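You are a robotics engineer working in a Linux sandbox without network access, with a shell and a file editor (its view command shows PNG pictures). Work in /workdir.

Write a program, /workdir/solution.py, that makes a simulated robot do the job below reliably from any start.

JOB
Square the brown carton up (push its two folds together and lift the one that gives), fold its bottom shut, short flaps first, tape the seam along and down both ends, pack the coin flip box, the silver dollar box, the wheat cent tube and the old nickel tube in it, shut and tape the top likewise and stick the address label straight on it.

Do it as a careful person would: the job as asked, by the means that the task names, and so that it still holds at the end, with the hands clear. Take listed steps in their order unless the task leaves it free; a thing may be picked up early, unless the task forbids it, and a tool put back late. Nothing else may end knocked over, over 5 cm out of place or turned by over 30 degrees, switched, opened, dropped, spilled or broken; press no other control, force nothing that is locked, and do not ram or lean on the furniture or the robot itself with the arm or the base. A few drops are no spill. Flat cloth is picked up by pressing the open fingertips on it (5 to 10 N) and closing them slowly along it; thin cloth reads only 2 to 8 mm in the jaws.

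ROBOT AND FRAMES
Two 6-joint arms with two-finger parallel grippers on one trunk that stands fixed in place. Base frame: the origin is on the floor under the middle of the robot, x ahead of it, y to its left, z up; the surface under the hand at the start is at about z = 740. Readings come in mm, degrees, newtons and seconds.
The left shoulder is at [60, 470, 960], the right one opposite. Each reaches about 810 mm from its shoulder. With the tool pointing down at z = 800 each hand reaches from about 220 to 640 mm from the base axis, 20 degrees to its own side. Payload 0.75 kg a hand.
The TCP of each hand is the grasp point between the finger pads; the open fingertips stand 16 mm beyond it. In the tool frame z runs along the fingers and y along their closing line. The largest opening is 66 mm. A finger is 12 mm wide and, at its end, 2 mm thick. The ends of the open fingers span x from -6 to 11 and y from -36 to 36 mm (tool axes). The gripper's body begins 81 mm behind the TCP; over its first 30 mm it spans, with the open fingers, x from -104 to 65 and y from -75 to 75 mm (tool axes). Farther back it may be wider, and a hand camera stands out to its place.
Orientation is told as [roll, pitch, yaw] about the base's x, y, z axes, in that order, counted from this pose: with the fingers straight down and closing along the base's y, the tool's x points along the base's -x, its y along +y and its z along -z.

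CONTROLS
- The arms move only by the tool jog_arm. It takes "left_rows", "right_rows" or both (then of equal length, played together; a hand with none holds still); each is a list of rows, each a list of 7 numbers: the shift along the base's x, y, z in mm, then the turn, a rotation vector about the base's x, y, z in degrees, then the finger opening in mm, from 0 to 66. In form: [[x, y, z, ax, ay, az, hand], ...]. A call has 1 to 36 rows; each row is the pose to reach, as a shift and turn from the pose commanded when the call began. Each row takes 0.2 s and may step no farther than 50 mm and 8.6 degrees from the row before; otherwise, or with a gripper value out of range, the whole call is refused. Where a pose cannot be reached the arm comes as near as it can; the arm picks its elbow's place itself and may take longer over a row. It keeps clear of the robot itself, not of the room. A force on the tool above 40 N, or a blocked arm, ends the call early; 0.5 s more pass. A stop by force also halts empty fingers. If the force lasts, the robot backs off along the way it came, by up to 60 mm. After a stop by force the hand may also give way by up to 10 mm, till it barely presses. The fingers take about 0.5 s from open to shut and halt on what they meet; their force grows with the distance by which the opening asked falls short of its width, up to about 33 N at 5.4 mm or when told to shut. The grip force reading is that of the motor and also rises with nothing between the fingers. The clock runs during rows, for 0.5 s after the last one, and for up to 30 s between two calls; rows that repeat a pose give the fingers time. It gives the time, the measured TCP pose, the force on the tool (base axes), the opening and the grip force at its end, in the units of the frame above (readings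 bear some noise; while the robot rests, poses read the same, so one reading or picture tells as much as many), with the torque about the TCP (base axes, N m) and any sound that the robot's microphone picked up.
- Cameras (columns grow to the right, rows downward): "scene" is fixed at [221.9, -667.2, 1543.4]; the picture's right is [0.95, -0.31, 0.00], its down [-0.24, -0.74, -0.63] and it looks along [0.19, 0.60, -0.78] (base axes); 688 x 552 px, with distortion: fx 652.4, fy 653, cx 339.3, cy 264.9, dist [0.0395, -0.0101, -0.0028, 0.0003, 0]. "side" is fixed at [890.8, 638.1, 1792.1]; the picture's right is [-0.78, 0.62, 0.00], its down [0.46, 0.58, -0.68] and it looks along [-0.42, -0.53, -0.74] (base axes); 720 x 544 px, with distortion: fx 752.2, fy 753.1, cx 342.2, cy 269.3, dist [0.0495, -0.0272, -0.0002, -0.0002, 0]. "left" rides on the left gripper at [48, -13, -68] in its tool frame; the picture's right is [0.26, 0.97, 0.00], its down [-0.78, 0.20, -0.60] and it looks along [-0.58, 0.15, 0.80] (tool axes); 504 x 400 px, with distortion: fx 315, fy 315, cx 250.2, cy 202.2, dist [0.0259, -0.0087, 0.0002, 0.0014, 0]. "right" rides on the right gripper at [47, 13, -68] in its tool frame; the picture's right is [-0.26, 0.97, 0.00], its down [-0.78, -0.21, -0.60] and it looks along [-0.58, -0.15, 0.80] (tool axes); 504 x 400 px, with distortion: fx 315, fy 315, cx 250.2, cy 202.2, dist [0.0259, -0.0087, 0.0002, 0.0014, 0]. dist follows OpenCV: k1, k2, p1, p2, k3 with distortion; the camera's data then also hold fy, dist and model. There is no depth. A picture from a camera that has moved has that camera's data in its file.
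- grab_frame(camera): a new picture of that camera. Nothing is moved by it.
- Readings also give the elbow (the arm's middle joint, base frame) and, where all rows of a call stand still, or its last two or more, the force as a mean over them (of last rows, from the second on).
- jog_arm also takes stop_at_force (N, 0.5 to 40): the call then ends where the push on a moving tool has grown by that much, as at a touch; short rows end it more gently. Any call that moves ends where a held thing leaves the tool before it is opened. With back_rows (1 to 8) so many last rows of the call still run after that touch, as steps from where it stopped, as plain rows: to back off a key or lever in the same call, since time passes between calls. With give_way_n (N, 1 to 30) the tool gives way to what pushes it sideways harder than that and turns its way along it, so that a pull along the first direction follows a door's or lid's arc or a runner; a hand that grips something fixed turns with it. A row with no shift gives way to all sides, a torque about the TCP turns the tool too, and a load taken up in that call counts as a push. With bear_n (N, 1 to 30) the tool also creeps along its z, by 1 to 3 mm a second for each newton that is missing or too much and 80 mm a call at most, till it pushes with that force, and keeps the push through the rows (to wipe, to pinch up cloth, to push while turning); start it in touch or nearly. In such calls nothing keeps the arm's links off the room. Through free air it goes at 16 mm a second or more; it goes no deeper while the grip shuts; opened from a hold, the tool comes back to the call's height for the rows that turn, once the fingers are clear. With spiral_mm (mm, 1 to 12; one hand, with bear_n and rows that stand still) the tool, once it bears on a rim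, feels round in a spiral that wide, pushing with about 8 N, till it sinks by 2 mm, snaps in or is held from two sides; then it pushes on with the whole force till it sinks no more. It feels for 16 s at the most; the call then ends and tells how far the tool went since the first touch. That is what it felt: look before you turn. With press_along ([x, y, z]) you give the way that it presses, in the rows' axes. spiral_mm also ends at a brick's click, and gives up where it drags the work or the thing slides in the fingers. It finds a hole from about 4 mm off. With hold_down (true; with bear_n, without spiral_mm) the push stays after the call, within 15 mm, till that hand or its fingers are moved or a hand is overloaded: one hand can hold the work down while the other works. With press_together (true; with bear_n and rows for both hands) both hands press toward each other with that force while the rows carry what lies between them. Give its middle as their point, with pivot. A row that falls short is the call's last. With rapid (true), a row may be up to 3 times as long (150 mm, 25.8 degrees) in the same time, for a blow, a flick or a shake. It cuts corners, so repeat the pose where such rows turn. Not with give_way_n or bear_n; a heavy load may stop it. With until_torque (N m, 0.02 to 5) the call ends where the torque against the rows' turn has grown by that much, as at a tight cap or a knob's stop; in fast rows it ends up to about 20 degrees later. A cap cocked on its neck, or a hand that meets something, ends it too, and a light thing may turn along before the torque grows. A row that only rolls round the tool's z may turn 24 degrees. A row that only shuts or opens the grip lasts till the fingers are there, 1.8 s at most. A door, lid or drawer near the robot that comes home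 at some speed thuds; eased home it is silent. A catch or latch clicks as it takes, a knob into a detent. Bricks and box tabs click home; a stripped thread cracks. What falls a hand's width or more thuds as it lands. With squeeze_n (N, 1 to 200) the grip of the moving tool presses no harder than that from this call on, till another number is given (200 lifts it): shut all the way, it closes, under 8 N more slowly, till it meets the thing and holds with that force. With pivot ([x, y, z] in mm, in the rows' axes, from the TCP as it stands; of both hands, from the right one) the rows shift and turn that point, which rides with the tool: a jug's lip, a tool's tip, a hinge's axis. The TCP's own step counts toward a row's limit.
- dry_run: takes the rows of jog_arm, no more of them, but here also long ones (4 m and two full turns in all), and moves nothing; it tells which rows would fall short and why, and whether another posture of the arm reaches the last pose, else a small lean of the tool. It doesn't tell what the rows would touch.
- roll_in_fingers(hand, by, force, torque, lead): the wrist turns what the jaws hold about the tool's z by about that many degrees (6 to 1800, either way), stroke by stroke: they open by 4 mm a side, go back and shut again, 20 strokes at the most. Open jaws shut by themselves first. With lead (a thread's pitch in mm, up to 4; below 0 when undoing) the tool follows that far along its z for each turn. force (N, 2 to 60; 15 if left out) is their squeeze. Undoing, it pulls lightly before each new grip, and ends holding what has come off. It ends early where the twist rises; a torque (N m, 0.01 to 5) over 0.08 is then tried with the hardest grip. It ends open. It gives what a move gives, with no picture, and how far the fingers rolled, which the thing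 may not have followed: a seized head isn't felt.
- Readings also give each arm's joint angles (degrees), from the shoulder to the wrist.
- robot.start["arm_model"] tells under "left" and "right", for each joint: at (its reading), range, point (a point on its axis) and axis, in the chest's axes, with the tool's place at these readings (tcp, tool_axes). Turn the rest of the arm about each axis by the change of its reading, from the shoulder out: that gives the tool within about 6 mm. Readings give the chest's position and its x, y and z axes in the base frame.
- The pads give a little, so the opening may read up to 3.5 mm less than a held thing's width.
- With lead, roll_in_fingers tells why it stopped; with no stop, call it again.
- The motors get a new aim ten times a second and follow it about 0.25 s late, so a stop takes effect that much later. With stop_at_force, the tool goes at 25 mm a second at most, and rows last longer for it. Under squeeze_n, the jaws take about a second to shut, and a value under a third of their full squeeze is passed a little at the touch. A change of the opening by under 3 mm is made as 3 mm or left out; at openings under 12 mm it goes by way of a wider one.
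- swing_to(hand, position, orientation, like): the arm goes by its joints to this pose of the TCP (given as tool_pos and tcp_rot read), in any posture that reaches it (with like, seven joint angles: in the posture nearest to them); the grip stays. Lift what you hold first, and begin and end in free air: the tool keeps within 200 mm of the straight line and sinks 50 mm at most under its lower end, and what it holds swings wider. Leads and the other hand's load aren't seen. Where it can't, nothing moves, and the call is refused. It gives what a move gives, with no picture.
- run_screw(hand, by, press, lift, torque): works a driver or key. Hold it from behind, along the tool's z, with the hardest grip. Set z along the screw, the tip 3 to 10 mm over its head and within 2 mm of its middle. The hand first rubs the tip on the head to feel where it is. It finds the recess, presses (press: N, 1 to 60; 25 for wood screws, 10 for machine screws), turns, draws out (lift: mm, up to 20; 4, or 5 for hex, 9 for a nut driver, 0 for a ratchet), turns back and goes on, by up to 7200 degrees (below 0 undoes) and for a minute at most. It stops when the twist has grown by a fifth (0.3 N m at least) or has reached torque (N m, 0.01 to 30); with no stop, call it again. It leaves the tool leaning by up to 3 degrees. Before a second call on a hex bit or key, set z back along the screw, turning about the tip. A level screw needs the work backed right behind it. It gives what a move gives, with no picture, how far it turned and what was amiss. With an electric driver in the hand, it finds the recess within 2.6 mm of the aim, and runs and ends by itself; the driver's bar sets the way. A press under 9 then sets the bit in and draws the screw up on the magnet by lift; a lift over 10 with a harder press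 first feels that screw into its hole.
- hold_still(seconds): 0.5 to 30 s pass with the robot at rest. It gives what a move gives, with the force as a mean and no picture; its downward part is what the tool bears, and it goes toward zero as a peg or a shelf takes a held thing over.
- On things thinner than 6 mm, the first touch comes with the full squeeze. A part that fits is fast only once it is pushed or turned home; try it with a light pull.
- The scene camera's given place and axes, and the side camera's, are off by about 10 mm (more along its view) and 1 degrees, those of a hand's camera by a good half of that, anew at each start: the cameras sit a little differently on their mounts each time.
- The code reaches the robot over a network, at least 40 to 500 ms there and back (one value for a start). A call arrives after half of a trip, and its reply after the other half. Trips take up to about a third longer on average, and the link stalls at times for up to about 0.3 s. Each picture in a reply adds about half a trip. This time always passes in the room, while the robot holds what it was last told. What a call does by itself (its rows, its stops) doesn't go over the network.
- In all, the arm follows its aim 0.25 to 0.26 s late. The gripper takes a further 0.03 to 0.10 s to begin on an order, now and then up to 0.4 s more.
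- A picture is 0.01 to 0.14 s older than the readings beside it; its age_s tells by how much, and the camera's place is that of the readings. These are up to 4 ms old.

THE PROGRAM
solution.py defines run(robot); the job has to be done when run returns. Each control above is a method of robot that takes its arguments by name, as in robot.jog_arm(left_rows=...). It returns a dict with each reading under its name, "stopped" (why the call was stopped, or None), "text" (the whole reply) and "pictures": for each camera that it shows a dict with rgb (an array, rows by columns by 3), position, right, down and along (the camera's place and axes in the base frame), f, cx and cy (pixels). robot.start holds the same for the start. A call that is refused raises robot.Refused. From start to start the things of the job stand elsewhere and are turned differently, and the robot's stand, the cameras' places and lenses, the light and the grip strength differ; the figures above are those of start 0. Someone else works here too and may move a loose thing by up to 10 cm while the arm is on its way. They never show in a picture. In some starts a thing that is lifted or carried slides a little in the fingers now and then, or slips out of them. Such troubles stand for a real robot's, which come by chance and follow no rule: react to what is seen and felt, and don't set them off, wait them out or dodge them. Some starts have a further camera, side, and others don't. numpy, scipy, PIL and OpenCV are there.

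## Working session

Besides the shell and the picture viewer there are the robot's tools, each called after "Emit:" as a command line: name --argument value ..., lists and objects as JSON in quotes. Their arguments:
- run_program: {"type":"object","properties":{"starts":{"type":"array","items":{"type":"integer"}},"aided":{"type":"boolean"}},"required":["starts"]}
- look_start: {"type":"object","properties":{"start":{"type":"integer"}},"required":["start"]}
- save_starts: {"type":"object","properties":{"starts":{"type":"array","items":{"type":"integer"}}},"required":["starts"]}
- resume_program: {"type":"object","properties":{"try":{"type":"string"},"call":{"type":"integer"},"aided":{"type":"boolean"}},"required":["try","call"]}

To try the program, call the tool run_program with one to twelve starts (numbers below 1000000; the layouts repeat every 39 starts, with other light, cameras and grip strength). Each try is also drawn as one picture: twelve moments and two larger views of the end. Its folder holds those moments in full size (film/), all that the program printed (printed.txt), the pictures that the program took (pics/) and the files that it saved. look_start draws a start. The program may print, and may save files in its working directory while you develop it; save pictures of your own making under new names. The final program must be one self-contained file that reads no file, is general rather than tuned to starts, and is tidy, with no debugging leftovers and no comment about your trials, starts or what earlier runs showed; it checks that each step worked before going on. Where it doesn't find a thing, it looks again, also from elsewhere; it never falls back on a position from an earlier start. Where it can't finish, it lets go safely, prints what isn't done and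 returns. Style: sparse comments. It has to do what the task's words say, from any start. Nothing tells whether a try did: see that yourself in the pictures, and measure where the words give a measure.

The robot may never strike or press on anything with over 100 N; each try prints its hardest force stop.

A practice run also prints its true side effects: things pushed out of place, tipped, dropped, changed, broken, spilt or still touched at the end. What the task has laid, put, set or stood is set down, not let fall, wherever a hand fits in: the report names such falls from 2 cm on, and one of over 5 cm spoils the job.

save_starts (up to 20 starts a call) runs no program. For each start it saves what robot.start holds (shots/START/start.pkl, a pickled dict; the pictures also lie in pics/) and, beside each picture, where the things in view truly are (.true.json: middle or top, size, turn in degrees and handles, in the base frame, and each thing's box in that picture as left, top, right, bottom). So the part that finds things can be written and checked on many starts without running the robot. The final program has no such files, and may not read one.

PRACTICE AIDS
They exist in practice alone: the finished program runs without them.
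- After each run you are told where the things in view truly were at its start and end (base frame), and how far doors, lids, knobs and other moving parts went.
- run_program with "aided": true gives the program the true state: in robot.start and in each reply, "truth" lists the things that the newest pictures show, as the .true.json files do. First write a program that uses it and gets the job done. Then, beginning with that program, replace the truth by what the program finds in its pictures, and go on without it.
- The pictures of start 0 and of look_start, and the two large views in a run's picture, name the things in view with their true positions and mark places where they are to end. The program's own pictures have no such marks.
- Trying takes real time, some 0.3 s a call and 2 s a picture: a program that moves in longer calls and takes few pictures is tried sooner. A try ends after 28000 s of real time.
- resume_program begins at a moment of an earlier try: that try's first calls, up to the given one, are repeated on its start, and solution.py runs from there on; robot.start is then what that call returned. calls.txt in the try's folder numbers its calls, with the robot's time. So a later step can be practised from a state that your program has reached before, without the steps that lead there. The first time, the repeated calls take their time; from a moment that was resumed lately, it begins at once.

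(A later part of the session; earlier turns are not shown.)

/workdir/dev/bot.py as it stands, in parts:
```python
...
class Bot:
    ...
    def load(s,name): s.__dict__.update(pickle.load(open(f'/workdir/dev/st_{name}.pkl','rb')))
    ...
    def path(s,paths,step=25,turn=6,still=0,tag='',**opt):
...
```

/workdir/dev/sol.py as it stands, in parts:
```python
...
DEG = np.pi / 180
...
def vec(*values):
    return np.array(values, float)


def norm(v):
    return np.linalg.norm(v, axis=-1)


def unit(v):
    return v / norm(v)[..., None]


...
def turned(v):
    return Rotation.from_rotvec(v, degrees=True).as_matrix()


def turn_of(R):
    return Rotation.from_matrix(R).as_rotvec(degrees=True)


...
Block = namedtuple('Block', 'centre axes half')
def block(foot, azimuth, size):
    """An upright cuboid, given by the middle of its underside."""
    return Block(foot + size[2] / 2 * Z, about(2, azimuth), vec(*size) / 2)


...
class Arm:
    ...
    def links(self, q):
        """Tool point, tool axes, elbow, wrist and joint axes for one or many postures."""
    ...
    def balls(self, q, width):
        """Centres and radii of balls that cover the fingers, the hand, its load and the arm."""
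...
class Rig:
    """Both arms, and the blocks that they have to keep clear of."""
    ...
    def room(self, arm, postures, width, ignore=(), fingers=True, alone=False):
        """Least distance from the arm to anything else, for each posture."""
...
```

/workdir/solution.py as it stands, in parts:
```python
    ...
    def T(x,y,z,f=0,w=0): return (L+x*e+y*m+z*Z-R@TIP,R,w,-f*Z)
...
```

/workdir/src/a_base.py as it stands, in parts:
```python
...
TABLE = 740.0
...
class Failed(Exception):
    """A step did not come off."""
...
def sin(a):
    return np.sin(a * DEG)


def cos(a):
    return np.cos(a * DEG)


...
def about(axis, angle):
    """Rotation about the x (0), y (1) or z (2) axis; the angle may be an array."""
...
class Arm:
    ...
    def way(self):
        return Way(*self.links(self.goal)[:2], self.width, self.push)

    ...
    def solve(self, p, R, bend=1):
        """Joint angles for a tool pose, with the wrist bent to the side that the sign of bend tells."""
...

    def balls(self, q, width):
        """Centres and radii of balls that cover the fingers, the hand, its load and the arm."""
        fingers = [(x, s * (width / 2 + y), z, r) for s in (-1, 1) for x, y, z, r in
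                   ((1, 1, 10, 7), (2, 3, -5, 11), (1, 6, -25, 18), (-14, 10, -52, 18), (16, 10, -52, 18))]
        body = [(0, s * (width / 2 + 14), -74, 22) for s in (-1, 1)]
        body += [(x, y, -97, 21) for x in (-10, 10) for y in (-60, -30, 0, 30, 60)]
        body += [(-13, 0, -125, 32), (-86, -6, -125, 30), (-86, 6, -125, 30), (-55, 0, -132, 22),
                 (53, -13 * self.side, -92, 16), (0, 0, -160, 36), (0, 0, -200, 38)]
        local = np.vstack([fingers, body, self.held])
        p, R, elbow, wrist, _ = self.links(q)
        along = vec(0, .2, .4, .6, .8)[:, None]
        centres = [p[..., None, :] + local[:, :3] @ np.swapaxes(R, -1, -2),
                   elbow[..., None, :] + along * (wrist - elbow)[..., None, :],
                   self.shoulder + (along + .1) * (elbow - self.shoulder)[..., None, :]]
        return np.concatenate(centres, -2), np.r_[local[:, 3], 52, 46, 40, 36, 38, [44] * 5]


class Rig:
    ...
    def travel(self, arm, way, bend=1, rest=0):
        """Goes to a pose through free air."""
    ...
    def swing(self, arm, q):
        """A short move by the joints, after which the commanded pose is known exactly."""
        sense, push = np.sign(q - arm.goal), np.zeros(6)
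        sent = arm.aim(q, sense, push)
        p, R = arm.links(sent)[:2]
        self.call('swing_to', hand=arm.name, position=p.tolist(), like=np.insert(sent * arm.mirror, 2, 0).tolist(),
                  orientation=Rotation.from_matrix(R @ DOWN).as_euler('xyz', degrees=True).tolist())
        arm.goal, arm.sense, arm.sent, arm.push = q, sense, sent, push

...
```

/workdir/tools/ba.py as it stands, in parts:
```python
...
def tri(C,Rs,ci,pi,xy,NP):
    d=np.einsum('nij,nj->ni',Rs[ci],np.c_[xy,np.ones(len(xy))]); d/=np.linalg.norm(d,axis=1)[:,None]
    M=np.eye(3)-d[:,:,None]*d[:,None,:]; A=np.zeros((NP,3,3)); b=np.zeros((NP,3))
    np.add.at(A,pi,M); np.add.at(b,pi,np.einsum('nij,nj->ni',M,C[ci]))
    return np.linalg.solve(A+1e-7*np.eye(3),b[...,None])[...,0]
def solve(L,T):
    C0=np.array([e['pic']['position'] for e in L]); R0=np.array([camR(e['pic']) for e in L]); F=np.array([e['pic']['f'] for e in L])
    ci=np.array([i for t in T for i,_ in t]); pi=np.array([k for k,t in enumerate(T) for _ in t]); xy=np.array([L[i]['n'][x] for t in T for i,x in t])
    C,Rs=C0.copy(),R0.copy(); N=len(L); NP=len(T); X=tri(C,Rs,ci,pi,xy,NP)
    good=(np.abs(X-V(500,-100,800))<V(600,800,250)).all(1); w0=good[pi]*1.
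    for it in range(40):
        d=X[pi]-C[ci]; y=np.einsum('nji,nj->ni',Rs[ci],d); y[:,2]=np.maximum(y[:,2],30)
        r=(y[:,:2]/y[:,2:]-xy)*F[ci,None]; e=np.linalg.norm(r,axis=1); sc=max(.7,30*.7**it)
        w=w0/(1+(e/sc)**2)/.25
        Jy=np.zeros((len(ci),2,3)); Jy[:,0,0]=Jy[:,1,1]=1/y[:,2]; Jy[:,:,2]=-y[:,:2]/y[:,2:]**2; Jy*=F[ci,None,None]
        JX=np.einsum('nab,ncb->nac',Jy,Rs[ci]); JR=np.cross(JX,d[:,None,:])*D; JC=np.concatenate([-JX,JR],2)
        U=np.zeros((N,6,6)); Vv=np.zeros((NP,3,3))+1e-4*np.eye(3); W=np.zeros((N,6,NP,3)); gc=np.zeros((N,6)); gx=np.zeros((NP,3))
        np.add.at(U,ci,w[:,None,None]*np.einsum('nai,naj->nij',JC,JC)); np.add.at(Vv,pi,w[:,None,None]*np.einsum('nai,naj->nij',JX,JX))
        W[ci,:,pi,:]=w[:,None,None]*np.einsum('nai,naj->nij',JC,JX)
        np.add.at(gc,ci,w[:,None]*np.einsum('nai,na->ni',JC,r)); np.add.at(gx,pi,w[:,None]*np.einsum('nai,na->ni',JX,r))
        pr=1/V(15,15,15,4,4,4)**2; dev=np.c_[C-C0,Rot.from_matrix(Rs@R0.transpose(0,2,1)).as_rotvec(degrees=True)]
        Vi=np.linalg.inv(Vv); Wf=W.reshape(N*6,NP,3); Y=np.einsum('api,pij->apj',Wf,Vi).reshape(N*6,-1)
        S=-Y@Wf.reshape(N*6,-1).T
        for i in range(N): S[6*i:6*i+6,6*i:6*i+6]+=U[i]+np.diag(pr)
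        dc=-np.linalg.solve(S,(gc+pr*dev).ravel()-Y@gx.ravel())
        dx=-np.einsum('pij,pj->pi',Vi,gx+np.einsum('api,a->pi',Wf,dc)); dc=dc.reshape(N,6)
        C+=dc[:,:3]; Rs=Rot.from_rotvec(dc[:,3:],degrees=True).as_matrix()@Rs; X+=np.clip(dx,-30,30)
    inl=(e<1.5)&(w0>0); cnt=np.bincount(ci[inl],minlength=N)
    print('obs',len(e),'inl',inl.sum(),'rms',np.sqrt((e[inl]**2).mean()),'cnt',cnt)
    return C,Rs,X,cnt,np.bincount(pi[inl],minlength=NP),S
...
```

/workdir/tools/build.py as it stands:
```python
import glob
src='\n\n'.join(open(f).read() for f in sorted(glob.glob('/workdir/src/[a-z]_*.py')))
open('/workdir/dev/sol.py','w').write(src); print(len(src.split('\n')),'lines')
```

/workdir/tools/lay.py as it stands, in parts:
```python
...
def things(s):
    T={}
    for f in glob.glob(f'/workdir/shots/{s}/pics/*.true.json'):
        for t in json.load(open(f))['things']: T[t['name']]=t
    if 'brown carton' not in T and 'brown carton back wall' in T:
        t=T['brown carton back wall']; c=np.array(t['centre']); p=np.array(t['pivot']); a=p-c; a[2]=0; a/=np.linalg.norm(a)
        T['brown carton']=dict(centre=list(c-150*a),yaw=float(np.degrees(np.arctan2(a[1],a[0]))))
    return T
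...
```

```bash
cd /workdir; cat > tools/design.py <<'E'
import sys,pickle,time; sys.path.insert(0,'/workdir/dev')
from sol import *
np.set_printoptions(precision=1,suppress=True,linewidth=150)
class R: start=pickle.load(open('/workdir/shots/0/start.pkl','rb'))
g=Rig(R); rng=np.random.default_rng(int(sys.argv[1]))
g.things['low']=block(vec(600,0,740),0,(900,2000,110))
n=vec(-.866,0,.5); ax=np.stack([n,Y,np.cross(n,Y)],1); g.things['leaf']=Block(vec(555,-200,740)+160*vec(.5,0,.866)-60*n,ax,vec(60,450,175))
def mount(a):
    s=a.side; r=unit(vec(.26*s,.97,0)); z=unit(vec(-.58,.15*s,.8)); return vec(47.5,-13*s,-68),np.stack([r,unit(np.cross(z,r)),z],1)
def cam(a,q,th=np.zeros(12)):
    p,Rt=a.links(q+th[:6])[:2]; m,M=mount(a); return p+Rt@(m+th[6:9]),Rt@turned(th[9:])@M
def seen(C,Rc,P):
    y=(P-C)@Rc; u=y[:,0]/y[:,2]*315+252; v=y[:,1]/y[:,2]*315+200
    return ((y[:,2]>90)&(u>5)&(u<500)&(v>5)&(v<395)&((v<135+.5*np.minimum(abs(u-160),abs(u-365)))|((u>175)&(u<350)))).mean()
def cloud(x0,x1,y0,y1,z): return np.c_[rng.uniform(x0,x1,200),rng.uniform(y0,y1,200),np.full(200,z)]
leaf=cloud(610,720,-440,0,0); leaf[:,2]=rng.uniform(770,1000,200); leaf[:,0]+=(leaf[:,2]-740)*.577
regions=dict(leaf=leaf,gun=cloud(330,640,-750,-480,770),carton=cloud(280,620,-450,50,745),goods=cloud(280,520,-20,380,770),feeder=cloud(500,690,-20,300,815),edge=cloud(210,330,-400,100,740))
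cands=[]
for a in g.arms:
  for bend in((1,-1) if a is g.right else(1,)):
    k=0
    while k<(700 if bend>0 else 400):
        q=vec(rng.uniform(-65,0) if a.side>0 else rng.uniform(-30,65),rng.uniform(-45,35),rng.uniform(60,150),rng.uniform(-70,70),bend*rng.uniform(20,105),rng.uniform(-130,130)).round()
        p,Rt=a.links(q)[:2]
        if p[2]>1150 or p[0]<230 or g.room(a,q[None],66,alone=True)[0]<15 or (a.balls(q,66)[0][:,1]*a.side).min()<(0 if a.side>0 else 60): continue
        C,Rc=cam(a,q); s={n:seen(C,Rc,P) for n,P in regions.items()}
        cands.append((a,q,s,C)); k+=1
def G(a,q):
    C,Rc=cam(a,q); J=np.zeros((6,31)); o=0 if a.side>0 else 12
    for i in range(12):
        C2,R2=cam(a,q,np.eye(12)[i]*.1); J[:,o+i]=np.r_[C2-C,turn_of(R2@Rc.T)]/.1
    J[:3,24:27]=np.eye(3); J[3:,27:30]=np.eye(3); J[:3,27:30]=np.cross(np.eye(3),C-vec(550,-100,800)).T*DEG; J[:3,30]=(C-vec(550,-100,800))/100
    return J
L,Rr=g.left,g.right
keys=[(L,vec(-52,45,75,0,40,0),16),(L,vec(-55,10,100,10,30,60),16),(L,vec(-35,20,110,0,50,0),16),(L,vec(-46,36,108,133,30,-61),16),(L,vec(-60,42,75,10,12,79),16),
 (Rr,vec(40,10,95,0,70,90),16),(Rr,vec(45,20,95,0,60,-60),16),(Rr,vec(15,20,115,0,45,0),16),(Rr,vec(-20,20,115,0,45,150),16),(Rr,vec(60,40,85,0,35,0),16),(Rr,vec(-1,32,122,-38,-68,50),0),(Rr,vec(31,9,135,-3,-53,24),0),(Rr,vec(78,30,108,54,-61,-78),0)]
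K=[]
for a,q,z in keys:
    t=vec(0,0,16) if z else vec(175,33,0); f=lambda q:(lambda p,R:p+R@t)(*a.links(q)[:2]); J=np.zeros((3,31)); o=0 if a.side>0 else 12
    for i in range(6): J[:,o+i]=(f(q+np.eye(6)[i]*.1)-f(q))/.1
    J[:3,24:27]=np.eye(3); J[:3,27:30]=np.cross(np.eye(3),f(q)-vec(550,-100,800)).T*DEG; J[:3,30]=(f(q)-vec(550,-100,800))/100
    K.append(J)
sig=np.r_[np.tile([.9,.25,.3,2,1,1.5,4,4,4,.6,.6,.6],2),8,8,8,.8,.8,.8,1.]
def rich(a,s): return s['leaf']>.42 or (a.side>0 and s['leaf']*.8+s['goods']*.4+s['feeder']*.3>.55)
info=lambda J,w:J.T@np.diag(w/vec(1,1,1,.15,.15,.15)**2)@J
pool=[(a,q,s,info(G(a,q),min(1,(380/norm(C-vec(680,-150,850)))**2))) for a,q,s,C in cands if rich(a,s)]
print(len(pool),[sum(1 for c in pool if c[0] is a and c[1][4]*b>0) for a,b in((L,1),(Rr,1),(Rr,-1))])
slots=[(L,1)]*8+[(Rr,1)]*6+[(Rr,-1)]*2; pick=[None]*len(slots)
def cost(H): S=np.linalg.inv(H); return np.array([np.trace(J@S@J.T) for J in K])
for it in range(4):
    for i in rng.permutation(len(slots)):
        H=np.diag(1/sig**2)+sum(p[3] for j,p in enumerate(pick) if p is not None and j!=i)
        pick[i]=min((c for c in pool if c[0] is slots[i][0] and c[1][4]*slots[i][1]>0 and not any(c is p for j,p in enumerate(pick) if j!=i)),key=lambda c:cost(H+c[3]).sum())
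print(np.sqrt(cost(np.diag(1/sig**2)+sum(p[3] for p in pick))))
for a,q,s,_ in pick: print(a.name,q.astype(int).tolist(),a.links(q)[0].round(),{k[:4]:round(float(v),1) for k,v in s.items() if v>.15})
for reg,a in(('gun',Rr),('carton',Rr),('edge',Rr),('goods',L),('feeder',L)):
    for c in sorted([c for c in cands if c[0] is a and c[1][4]>0],key=lambda c:-c[2][reg]-.2*c[2]['leaf'])[:2]: print(reg,c[1].astype(int).tolist(),a.links(c[1])[0].round(),{k[:4]:round(float(v),1) for k,v in c[2].items() if v>.15})
E
time python3 tools/design.py 0
```

```text
318 [145, 131, 42]
[1.3 1.1 1.3 1.3 1.3 0.9 1.  1.  1.4 1.3 2.  2.  2.2]
left [-4, 22, 71, -69, 62, -85] [ 605.  267. 1132.] {'leaf': 0.8, 'gun': 1.0, 'cart': 0.6, 'feed': 0.8}
left [-2, 35, 83, -59, 74, 63] [542. 288. 917.] {'leaf': 0.6, 'gun': 0.9, 'cart': 0.4, 'feed': 0.8}
left [-55, 7, 92, 45, 29, 127] [ 434.   55. 1108.] {'leaf': 0.6, 'gun': 0.5, 'cart': 0.5, 'good': 0.2, 'feed': 0.4}
left [-20, 30, 82, -64, 74, 41] [470. 137. 979.] {'leaf': 0.9, 'gun': 1.0, 'cart': 0.6}
left [-58, 5, 89, 50, 60, 118] [ 425.  136. 1115.] {'leaf': 0.3, 'cart': 0.2, 'good': 0.6, 'feed': 0.9}
left [-61, -3, 121, 37, 72, -8] [302. 270. 959.] {'good': 0.5, 'feed': 0.9}
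left [-58, 19, 93, 68, 52, -57] [ 462.  103. 1011.] {'leaf': 0.5}
left [-43, -27, 137, -70, 31, 95] [ 249.  162. 1060.] {'leaf': 0.6, 'gun': 1.0}
right [27, 24, 86, -29, 21, -85] [ 622. -223.  984.] {'leaf': 0.5, 'feed': 0.8}
right [3, -33, 142, 61, 46, -101] [ 332. -330. 1035.] {'leaf': 0.6, 'good': 0.7, 'feed': 1.0}
right [0, 22, 66, 35, 87, 52] [ 544. -355. 1063.] {'leaf': 0.4, 'cart': 0.3}
right [-3, 32, 81, 67, 90, -40] [ 524. -310.  993.] {'leaf': 0.5, 'cart': 0.2, 'good': 0.2, 'feed': 1.0}
right [47, 22, 85, -39, 86, 30] [ 440. -246.  976.] {'leaf': 0.5, 'gun': 0.2, 'cart': 0.2}
right [61, 18, 78, -37, 96, 37] [ 364. -169. 1040.] {'leaf': 0.8, 'gun': 0.2, 'cart': 0.3}
right [51, 25, 115, 43, -52, 48] [ 484. -117.  956.] {'leaf': 0.8}
right [-12, 13, 140, -43, -73, 129] [ 491. -428.  983.] {'leaf': 0.5}
gun [54, -31, 131, -59, 82, -128] [ 316. -406. 1091.] {'gun': 1.0}
gun [53, -42, 130, -53, 103, -38] [ 246. -482. 1115.] {'leaf': 0.2, 'gun': 1.0, 'cart': 0.3}
carton [-30, 15, 112, 36, 72, -102] [ 403. -539.  894.] {'leaf': 0.8, 'cart': 0.8, 'good': 0.6, 'feed': 0.2, 'edge': 0.4}
carton [-17, -27, 116, 13, 70, -124] [ 349. -514. 1078.] {'leaf': 0.3, 'cart': 0.9, 'good': 1.0, 'feed': 1.0, 'edge': 0.3}
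edge [-28, -6, 120, 25, 100, -33] [ 274. -489.  994.] {'cart': 0.7, 'good': 0.7, 'feed': 0.2, 'edge': 1.0}
edge [-4, 16, 105, 28, 95, -35] [ 358. -397.  936.] {'cart': 0.6, 'good': 0.4, 'edge': 1.0}
goods [-8, -4, 80, -13, 104, 51] [ 380.  381. 1141.] {'leaf': 1.0, 'cart': 0.3, 'good': 0.8, 'feed': 0.9, 'edge': 0.8}
goods [-7, -21, 107, -46, 89, -43] [ 301.  295. 1144.] {'leaf': 0.5, 'cart': 0.6, 'good': 0.9, 'feed': 0.5, 'edge': 0.4}
feeder [-8, -9, 89, -3, 79, 87] [ 434.  407. 1131.] {'leaf': 0.9, 'gun': 0.4, 'cart': 0.3, 'good': 0.6, 'feed': 1.0}
feeder [-2, 2, 100, -15, 61, 99] [ 482.  410. 1010.] {'leaf': 0.9, 'gun': 0.4, 'cart': 0.4, 'good': 0.4, 'feed': 1.0}
real	0m5.895s
user	0m6.009s
sys	0m0.080s
```

```bash
cd /workdir; cat > src/b_see.py <<'E'
# ---------------------------------------------------------------- cameras

class View:
    """An undistorted picture, where it was taken from, and where the arms were."""

    BINS = 12

    def __init__(self, name, picture, rig):
        self.name = name
        self.K = np.array([[picture['f'], 0, picture['cx']], [0, picture.get('fy', picture['f']), picture['cy']], [0, 0, 1]])
        self.rgb = cv2.undistort(np.ascontiguousarray(picture['rgb']), self.K, vec(*picture.get('dist', [0] * 5)))
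        self.size = vec(*self.rgb.shape[1::-1])
        self.arm = next((arm for arm in rig.arms if arm.name == name), None)
        self.postures = {arm: (arm.read, arm.opening) for arm in rig.arms}
        u, _, v = np.linalg.svd(np.stack([picture[k] for k in ('right', 'down', 'along')], 1))
        self.base = self.arm.read_pose if self.arm else (vec(*picture['position']), np.eye(3))
        self.mount = (picture['position'] - self.base[0]) @ self.base[1], self.base[1].T @ u @ v
        self.eye, self.axes = self.placed(np.zeros(12))
        self.cache = {}

    def placed(self, fix):
        """The camera's pose, given six joint offsets and the shift and turn of its mount."""
        p, R = self.arm.links(self.postures[self.arm][0] + fix[:6])[:2] if self.arm else self.base
        return p + R @ (self.mount[0] + fix[6:9]), R @ turned(fix[9:]) @ self.mount[1]

    def pixels(self, points):
        """Columns and rows of points; those outside the picture fall on its border."""
        y = (points - self.eye) @ (self.axes @ self.K.T)
        uv = np.where(y[..., 2:] > 20, y[..., :2] / np.maximum(y[..., 2:], 20), 0)
        uv = np.rint(np.clip(uv, 0, self.size - 1)).astype(np.int32)
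        return uv[..., 1], uv[..., 0]

    @property
    def clear(self):
        """Pixels that no arm covers."""
        if 'clear' not in self.cache:
            mask = np.zeros(self.rgb.shape[:2], np.uint8)
            mask[6:-6, 6:-6] = 1
            for arm, (read, opening) in self.postures.items():
                if arm is self.arm:
                    p, R = arm.links(read + arm.offset)[:2]
                    for s in (-1, 1):
                        corners = [(x, s * (opening / 2 + y), z) for xs, ys, z in FINGER_OUTLINE for x in xs for y in ys]
                        y = (p + np.array(corners) @ R.T - self.eye) @ (self.axes @ self.K.T)
                        cv2.fillConvexPoly(mask, cv2.convexHull((y[:, :2] / np.maximum(y[:, 2:], 3)).astype(np.int32)), 0)
                    continue
                centres, radii = arm.balls(read + arm.offset, opening, loaded=False)
                for y, r in zip((centres - self.eye) @ (self.axes @ self.K.T), radii):
                    if y[2] > r:
                        cv2.circle(mask, (y[:2] / y[2]).astype(int).tolist(), int(r * self.K[0, 0] / y[2]), 0, -1)
            self.cache['clear'] = cv2.erode(mask, np.ones((5, 5)))
        return self.cache['clear']

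    def edges(self, blur=0):
        """How clearly an edge runs through each pixel in each of BINS directions, from 0 to 1."""
        if blur not in self.cache:
            if blur:
                maps = [cv2.GaussianBlur(m, (0, 0), blur) * blur ** 0.5 for m in self.edges()]
            else:
                image = cv2.GaussianBlur(np.log(self.rgb + np.float32(20)), (0, 0), 0.9) @ CONTRASTS
                gx, gy = (cv2.Sobel(image, cv2.CV_32F, 1 - i, i, scale=1 / 8) for i in (0, 1))
                xx, xy, yy = (gx * gx).sum(2), (gx * gy).sum(2), (gy * gy).sum(2)
                across = [np.sqrt(np.maximum(sin(a) ** 2 * xx - 2 * sin(a) * cos(a) * xy + cos(a) ** 2 * yy, 0, dtype='f'))
                          for a in np.arange(self.BINS) * 180 / self.BINS]
                floor = np.median(across[0][self.clear > 0]) if self.clear.any() else 0
                maps = []
                for i, e in enumerate(across):
                    sharp = e - 1.5 * across[i - self.BINS // 2] - 0.6 * cv2.GaussianBlur(e, (0, 0), 3) - floor
                    sharp = np.maximum(sharp, 0)
                    maps.append(sharp / (sharp + np.float32(0.012)) * self.clear)
            self.cache[blur] = np.array(maps, np.float32)
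        return self.cache[blur]

    def colour(self, test):
        """Pixels whose red, green and blue pass a test."""
        smooth = cv2.GaussianBlur(self.rgb.astype(np.float32), (0, 0), 1)
        return test(*np.moveaxis(smooth, 2, 0)) * self.clear


FINGER_OUTLINE = (((-7, 9), (-1, 3), 17), ((-13, 15), (-1, 9), -10), ((-31, 33), (-1, 23), -50))
CONTRASTS = np.array([[.33, 1, .5], [.34, -1, .5], [.33, 0, -1]], np.float32)


def feature_tracks(views):
    """Points seen in three or more views, as arrays of view, point and ray."""
    sift = cv2.SIFT_create(1500, contrastThreshold=0.015)
    rays, marks = [], []
    for view in views:
        keys, d = sift.detectAndCompute(cv2.cvtColor(view.rgb, cv2.COLOR_RGB2GRAY), view.clear)
        rays.append((np.array([k.pt for k in keys]) - 0.25 - view.K[:2, 2]) / np.diag(view.K)[:2])
        marks.append(np.sqrt(d / d.sum(1, keepdims=True)))
    parent = {}

    def root(key):
        while parent.setdefault(key, key) != key:
            key = parent[key]
        return key

    for i, a in enumerate(views):
        for j, b in enumerate(views[:i]):
            alike = marks[i] @ marks[j].T
            best, rows = alike.argmax(1), np.arange(len(alike))
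            second, first = np.sqrt(np.maximum(1 - np.partition(alike, -2, 1)[:, -2:], 0)).T
            ra = unit(np.c_[rays[i], np.ones(len(best))] @ a.axes.T)
            rb = unit(np.c_[rays[j][best], np.ones(len(best))] @ b.axes.T)
            skew = abs(np.cross(ra, rb) @ unit(a.eye - b.eye + 1e-6))
            good = np.flatnonzero((first < 0.78 * second) & (alike.argmax(0)[best] == rows) & (skew < 0.13))
            if len(good) >= 14:
                agree = cv2.findEssentialMat(rays[i][good], rays[j][best[good]], np.eye(3), cv2.RANSAC, 0.999, 0.004)[1]
                if agree is not None and agree.sum() >= 12:
                    for k in good[agree[:, 0] > 0]:
                        parent[root((i, k))] = root((j, best[k]))
    groups = {}
    for key in parent:
        groups.setdefault(root(key), []).append(key)
    tracks = [t for t in groups.values() if 3 <= len(t) == len({i for i, _ in t})]
    if len(tracks) < 80:
        raise Failed('too little is seen to calibrate the cameras')
    return map(np.array, zip(*[(i, n, rays[i][k]) for n, track in enumerate(tracks) for i, k in track]))


def calibrate(views):
    """Bundle adjustment for the joint offsets and camera mounts; gives them by camera, and the points seen."""
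    cam, point, ray = feature_tracks(views)
    names = sorted({v.name for v in views})
    slots = [slice(12 * names.index(v.name), 12 * names.index(v.name) + 12) for v in views]
    hand, fixed = (1, .25, .3, 2.2, 1.1, 1.6, 4, 4, 4, .6, .6, .6), (0,) * 6 + (12, 12, 12, 1, 1, 1)
    doubt = np.concatenate([hand if name in ('left', 'right') else fixed for name in names]) ** 2
    wobble = np.concatenate([vec(.6, .6, .6, .1, .1, .1) * (1 if v.arm else .1) for v in views]) ** 2
    focal = np.array([v.K[0, 0] for v in views])[cam]
    eyes, axes = np.array([v.eye for v in views]), np.array([v.axes for v in views])
    fix, count, n = np.zeros(len(doubt)), point.max() + 1, 6 * len(views)

    def summed(index, size, values):
        total = np.zeros((size,) + values.shape[1:])
        np.add.at(total, index, values)
        return total

    def apart(a, b):
        return np.r_[a[0] - b[0], turn_of(a[1] @ b[1].T)]

    d = unit(np.einsum('nij,nj->ni', axes[cam], np.c_[ray, np.ones(len(ray))]))
    off_ray = np.eye(3) - d[:, :, None] * d[:, None, :]
    points = np.linalg.solve(summed(point, count, off_ray) + 1e-7 * np.eye(3),
                             summed(point, count, off_ray @ eyes[cam][..., None]))[..., 0]
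    near = (abs(points - vec(550, -100, 830)) < vec(500, 800, 280)).all(1)
    for turn in range(32):
        if turn % 4 == 0:
            slope, at = np.zeros((n, len(fix))), fix
            model = [v.placed(fix[s]) for v, s in zip(views, slots)]
            for i, (v, s) in enumerate(zip(views, slots)):
                slope[6 * i:6 * i + 6, s] = np.transpose([apart(v.placed(fix[s] + e), model[i]) for e in np.eye(12) / 10]) * 10
            prior = np.linalg.inv(slope * doubt @ slope.T + np.diag(wobble))
        stray = np.concatenate([apart(pose, m) for pose, m in zip(zip(eyes, axes), model)]) + slope @ at
        fix = doubt * (slope.T @ prior @ stray)
        d = points[point] - eyes[cam]
        y = np.einsum('nji,nj->ni', axes[cam], d)
        depth = np.maximum(y[:, 2:], 30)
        error = (y[:, :2] / depth - ray) * focal[:, None]
        weight = (4 * near[point] / (1 + (norm(error) / max(0.7, 30 * 0.7 ** turn)) ** 2))[:, None, None]
        by_point = (np.swapaxes(axes[cam], 1, 2)[:, :2] - (y[:, :2] / depth)[..., None] * axes[cam][:, None, :, 2])
        by_point *= (focal[:, None] / depth)[..., None]
        by_cam = np.concatenate([-by_point, np.cross(by_point, d[:, None]) * DEG], 2)
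        cam_t, point_t = np.swapaxes(weight * by_cam, 1, 2), np.swapaxes(weight * by_point, 1, 2)
        loose = np.linalg.inv(summed(point, count, point_t @ by_point) + 1e-4 * np.eye(3))
        mixed = np.zeros((len(views), 6, count, 3))
        mixed[cam, :, point] = cam_t @ by_point
        mixed = mixed.reshape(n, count, 3)
        passed = np.einsum('api,pij->apj', mixed, loose).reshape(n, -1)
        normal = prior - passed @ mixed.reshape(n, -1).T
        for i, own in enumerate(summed(cam, len(views), cam_t @ by_cam)):
            normal[6 * i:6 * i + 6, 6 * i:6 * i + 6] += own
        pull = summed(point, count, point_t @ error[..., None])[..., 0]
        step = -np.linalg.solve(normal, summed(cam, len(views), cam_t @ error[..., None]).ravel()
                                + prior @ stray - passed @ pull.ravel())
        points -= np.clip(np.einsum('pij,pj->pi', loose, pull + np.tensordot(step, mixed, 1)), -30, 30)
        eyes, axes = eyes + step.reshape(-1, 6)[:, :3], turned(step.reshape(-1, 6)[:, 3:]) @ axes
    good = (norm(error) < 1.5) & near[point]
    support = {name: sum(good[cam == i].sum() for i, v in enumerate(views) if v.name == name) for name in names}
    fixes = {name: fix[12 * i:12 * i + 12] for i, name in enumerate(names) if support[name] >= 25}
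    return fixes, points[np.bincount(point[good], minlength=count) >= 3]
E
python3 - <<'E'
import re
s=open('/workdir/src/a_base.py').read()
s=s.replace("def balls(self, q, width):","def balls(self, q, width, loaded=True):").replace("np.vstack([fingers, body, self.held])","np.vstack([fingers, body, self.held[:None if loaded else 0]])")
open('/workdir/src/a_base.py','w').write(s)
E
cat > src/d_job.py <<'E'
# ---------------------------------------------------------------- the job

PARKED = {'left': vec(-8, -9, 89, -3, 85, 70), 'right': vec(-17, -27, 116, 13, 70, -110)}
SURVEY = {
    'left': ((-43, -27, 137, -70, 31, 95), (-20, 28, 82, -64, 74, 41), (-2, 30, 80, -59, 74, 63),
             (-4, 18, 71, -65, 62, -85), (-7, -21, 107, -46, 89, -43), (-58, 17, 93, 68, 52, -57),
             (-61, -3, 121, 37, 72, -8), (-58, 5, 89, 50, 60, 118), (-55, 7, 92, 45, 29, 127)),
    'right': ((47, 20, 85, -39, 86, 30), (61, 18, 78, -37, 96, 37), (0, 20, 66, 35, 87, 52),
              (-14, -15, 105, 0, 100, 0), (-12, 10, 138, -43, -73, 129), (51, 20, 115, 43, -52, 48),
              (27, 14, 90, -29, 25, -85), (-3, 28, 81, 67, 90, -40), (-28, -6, 120, 25, 100, -33),
              (3, -33, 142, 61, 46, -101))}


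class Job(Rig):
    def __init__(self, robot):
        super().__init__(robot)
        self.fixed_cameras = [name for name in robot.start['pictures'] if name not in ('left', 'right')]
        self.fixes = {}

    def picture(self, name):
        view = View(name, self.call('grab_frame', camera=name)['pictures'][name], self)
        view.eye, view.axes = view.placed(self.fixes.get(name, np.zeros(12)))
        return view

    def park(self, *arms):
        for arm in arms or self.arms:
            if abs(arm.goal - PARKED[arm.name]).max() > 1:
                self.travel(arm, PARKED[arm.name], rest=2)

    def survey(self):
        """Shows the table to the cameras from many sides, and calibrates the arms and cameras by it."""
        self.things['unseen'] = block(vec(600, 0, TABLE), 0, (800, 1800, 100))
        self.things['leaflet'] = leaflet_block(vec(560, -200, TABLE), 0, 900)
        for arm in self.arms:
            self.swing(arm, arm.goal + vec(0, -2, 1, 0, 0, 0))
        self.park()
        views = [self.picture(name) for name in self.fixed_cameras + ['left', 'right']]
        for arm in self.arms:
            for posture in SURVEY[arm.name]:
                self.travel(arm, vec(*posture), rest=2)
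                views.append(self.picture(arm.name))
            views += [self.picture(name) for name in self.fixed_cameras]
            self.park(arm)
        self.fixes, points = calibrate(views)
        for arm in self.arms:
            arm.offset = self.fixes[arm.name][:6]
            arm.goal = arm.goal + arm.offset
        for view in views:
            view.eye, view.axes = view.placed(self.fixes.get(view.name, np.zeros(12)))
            view.cache.clear()
        return views, points


def leaflet_block(foot, azimuth, width):
    axes = about(2, azimuth) @ about(1, 30)
    return Block(foot + axes @ vec(70, 0, 140), axes, vec(70, width / 2, 175))
E
cat > dev/dev.py <<'E'
"""development harness: logging, saving and resuming"""
import sys,pickle,os,time,cv2,numpy as np
sys.path.insert(0,'/workdir/dev')
import sol
from sol import *
np.set_printoptions(precision=1,suppress=True,linewidth=170)
OUT=open('out.txt','a',buffering=1)
def say(*a): print(*a,file=OUT)
sol.say=say
def pack(v):
    d=dict(v.__dict__); d['cache']={}; d['rgb']=cv2.imencode('.png',v.rgb)[1]; d['arm']=v.arm and v.arm.name; d['postures']={a.name:x for a,x in v.postures.items()}; return d
def unpack(d,arms):
    v=View.__new__(View); v.__dict__.update(d); v.rgb=cv2.imdecode(d['rgb'],1); A={a.name:a for a in arms}; v.arm=A.get(d['arm']); v.postures={A[n]:x for n,x in d['postures'].items()}; v.cache={}; return v
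class Dev(Job):
    n=0; t=0; truth={}
    def __init__(s,robot):
        super().__init__(robot); s.truth={}; s.shots=[]; s.note(robot.start)
    def note(s,r):
        for t in r.get('truth') or []: s.truth[t['name']]=dict(t,n=s.n)
        s.t=r.get('t',s.t)
    def call(s,control,**k):
        s.n+=1
        try: r=super().call(control,**k)
        except Exception as e: say(f'#{s.n} EXC',control,e); s.n-=0; raise
        s.note(r); s.reply=r
        if r.get('stopped'): say(f'#{s.n} STOP',r['stopped'][:150])
        x=[l for l in r.get('text','').split('\n') if l and not l.startswith(('left_','right_','t:','chest','left joints','right joints','stopped','stops so far','heard'))]
        if x and control!='grab_frame': say(f'#{s.n} TEXT',*[l[:200] for l in x])
        return r
    def picture(s,name):
        v=super().picture(name); v.n=s.n; v.truth=s.reply.get('truth'); s.shots.append(pack(v)); return v
    def state(s): return {k:v for k,v in s.__dict__.items() if k not in('robot','shots','reply')}
    def save(s,name):
        pickle.dump(s.state(),open(f'st_{name}.pkl','wb')); say('SAVED',name,'call',s.n,'t',s.t)
    def dump(s): pickle.dump((s.state(),s.shots),open('log.pkl','wb'))
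def load(run):
    st,shots=pickle.load(open(run+'/log.pkl','rb')); j=Dev.__new__(Dev); j.__dict__.update(st)
    views=[unpack(d,j.arms) for d in shots]
    for v in views: v.eye,v.axes=v.placed(j.fixes.get(v.name,np.zeros(12)))
    return j,views
class Fake:
    """stands in for the robot: goes where it is told"""
    Refused=RuntimeError
    def __init__(s,n): s.start=pickle.load(open(f'/workdir/shots/{n}/start.pkl','rb'))
E
cat > solution.py <<'E'
import sys; sys.path.insert(0,'/workdir/dev')
from dev import *
def run(robot):
    j=Dev(robot)
    try:
        t=time.time(); views,j.points=j.survey(); say('time',time.time()-t,j.t,len(j.points))
        for k,v in j.fixes.items(): say(k,v)
        j.save('survey')
    finally: j.dump()
E
python3 tools/build.py; cd /tmp; python3 - <<'E'
import sys; sys.path.insert(0,'/workdir/dev')
from dev import *
import sol
class Dry(Dev):
    def call(s,control,**k): s.n+=1; return dict(stopped=None)
    def play(s,steps,rest=0,**o):
        super().play(steps,rest,**o); s.rows=getattr(s,'rows',0)+max(map(len,steps.values()))+rest
        for a in steps: a.read=a.goal-a.offset
    def route(s,a,t):
        r=super().route(a,t)
        if len(r)>1: print('via',a.name,t,len(r)-1)
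        return r
    def picture(s,n): pass
sol.calibrate=lambda v:1/0
for n in(0,5,11):
    j=Dry(Fake(n))
    try: j.survey()
    except ZeroDivisionError: print(j.n,j.rows)
for a in j.arms: print([int(j.room(a,vec(*q)[None],66)[0]) for q in SURVEY[a.name]],a.way.p)
E
```

```text
662 lines
29 418
29 418
29 418
[197, 117, 91, 172, 270, 158, 84, 249, 222] [ 414.5  409.6 1124.9]
[114, 164, 160, 204, 82, 84, 105, 101, 118, 173] [ 348.5 -514.  1077.9]
```

```bash
cd /workdir; ls; ls src dev tools; wc -l src/*.py dev/*.py; cat solution.py
```

```text
dev
pics
runs
shots
solution.py
src
start0
tools
v
dev:
__pycache__
bot.py
dev.py
fold.py
gun.py
kin.py
sol.py
st_a.pkl
st_b.pkl
st_c.pkl
st_d.pkl
st_d0.pkl
st_e.pkl
st_f.pkl
st_g.pkl
st_g1.pkl
st_h.pkl
st_i.pkl
st_j.pkl
st_k.pkl
st_k2.pkl
st_l.pkl
st_m.pkl
st_m2.pkl
st_n.pkl
st_o.pkl
st_p.pkl
st_q.pkl
st_r.pkl
st_r1.pkl
st_r2.pkl
st_r3.pkl
st_s.pkl
st_s1.pkl
st_s2.pkl
st_s3.pkl
st_s4.pkl
st_t.pkl
st_u.pkl

src:
a_base.py
b_see.py
d_job.py

tools:
ba.py
build.py
crop.py
design.py
dry.py
fitarm.py
gunview.py
hand.py
kp.py
lay.py
mont.py
o.sh
o2.sh
ortho.py
show.py
  420 src/a_base.py
  181 src/b_see.py
   56 src/d_job.py
  142 dev/bot.py
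   44 dev/dev.py
  105 dev/fold.py
    6 dev/gun.py
   57 dev/kin.py
  661 dev/sol.py
 1672 total
import sys; sys.path.insert(0,'/workdir/dev')
from dev import *
def run(robot):
    j=Dev(robot)
    try:
        t=time.time(); views,j.points=j.survey(); say('time',time.time()-t,j.t,len(j.points))
        for k,v in j.fixes.items(): say(k,v)
        j.save('survey')
    finally: j.dump()
```

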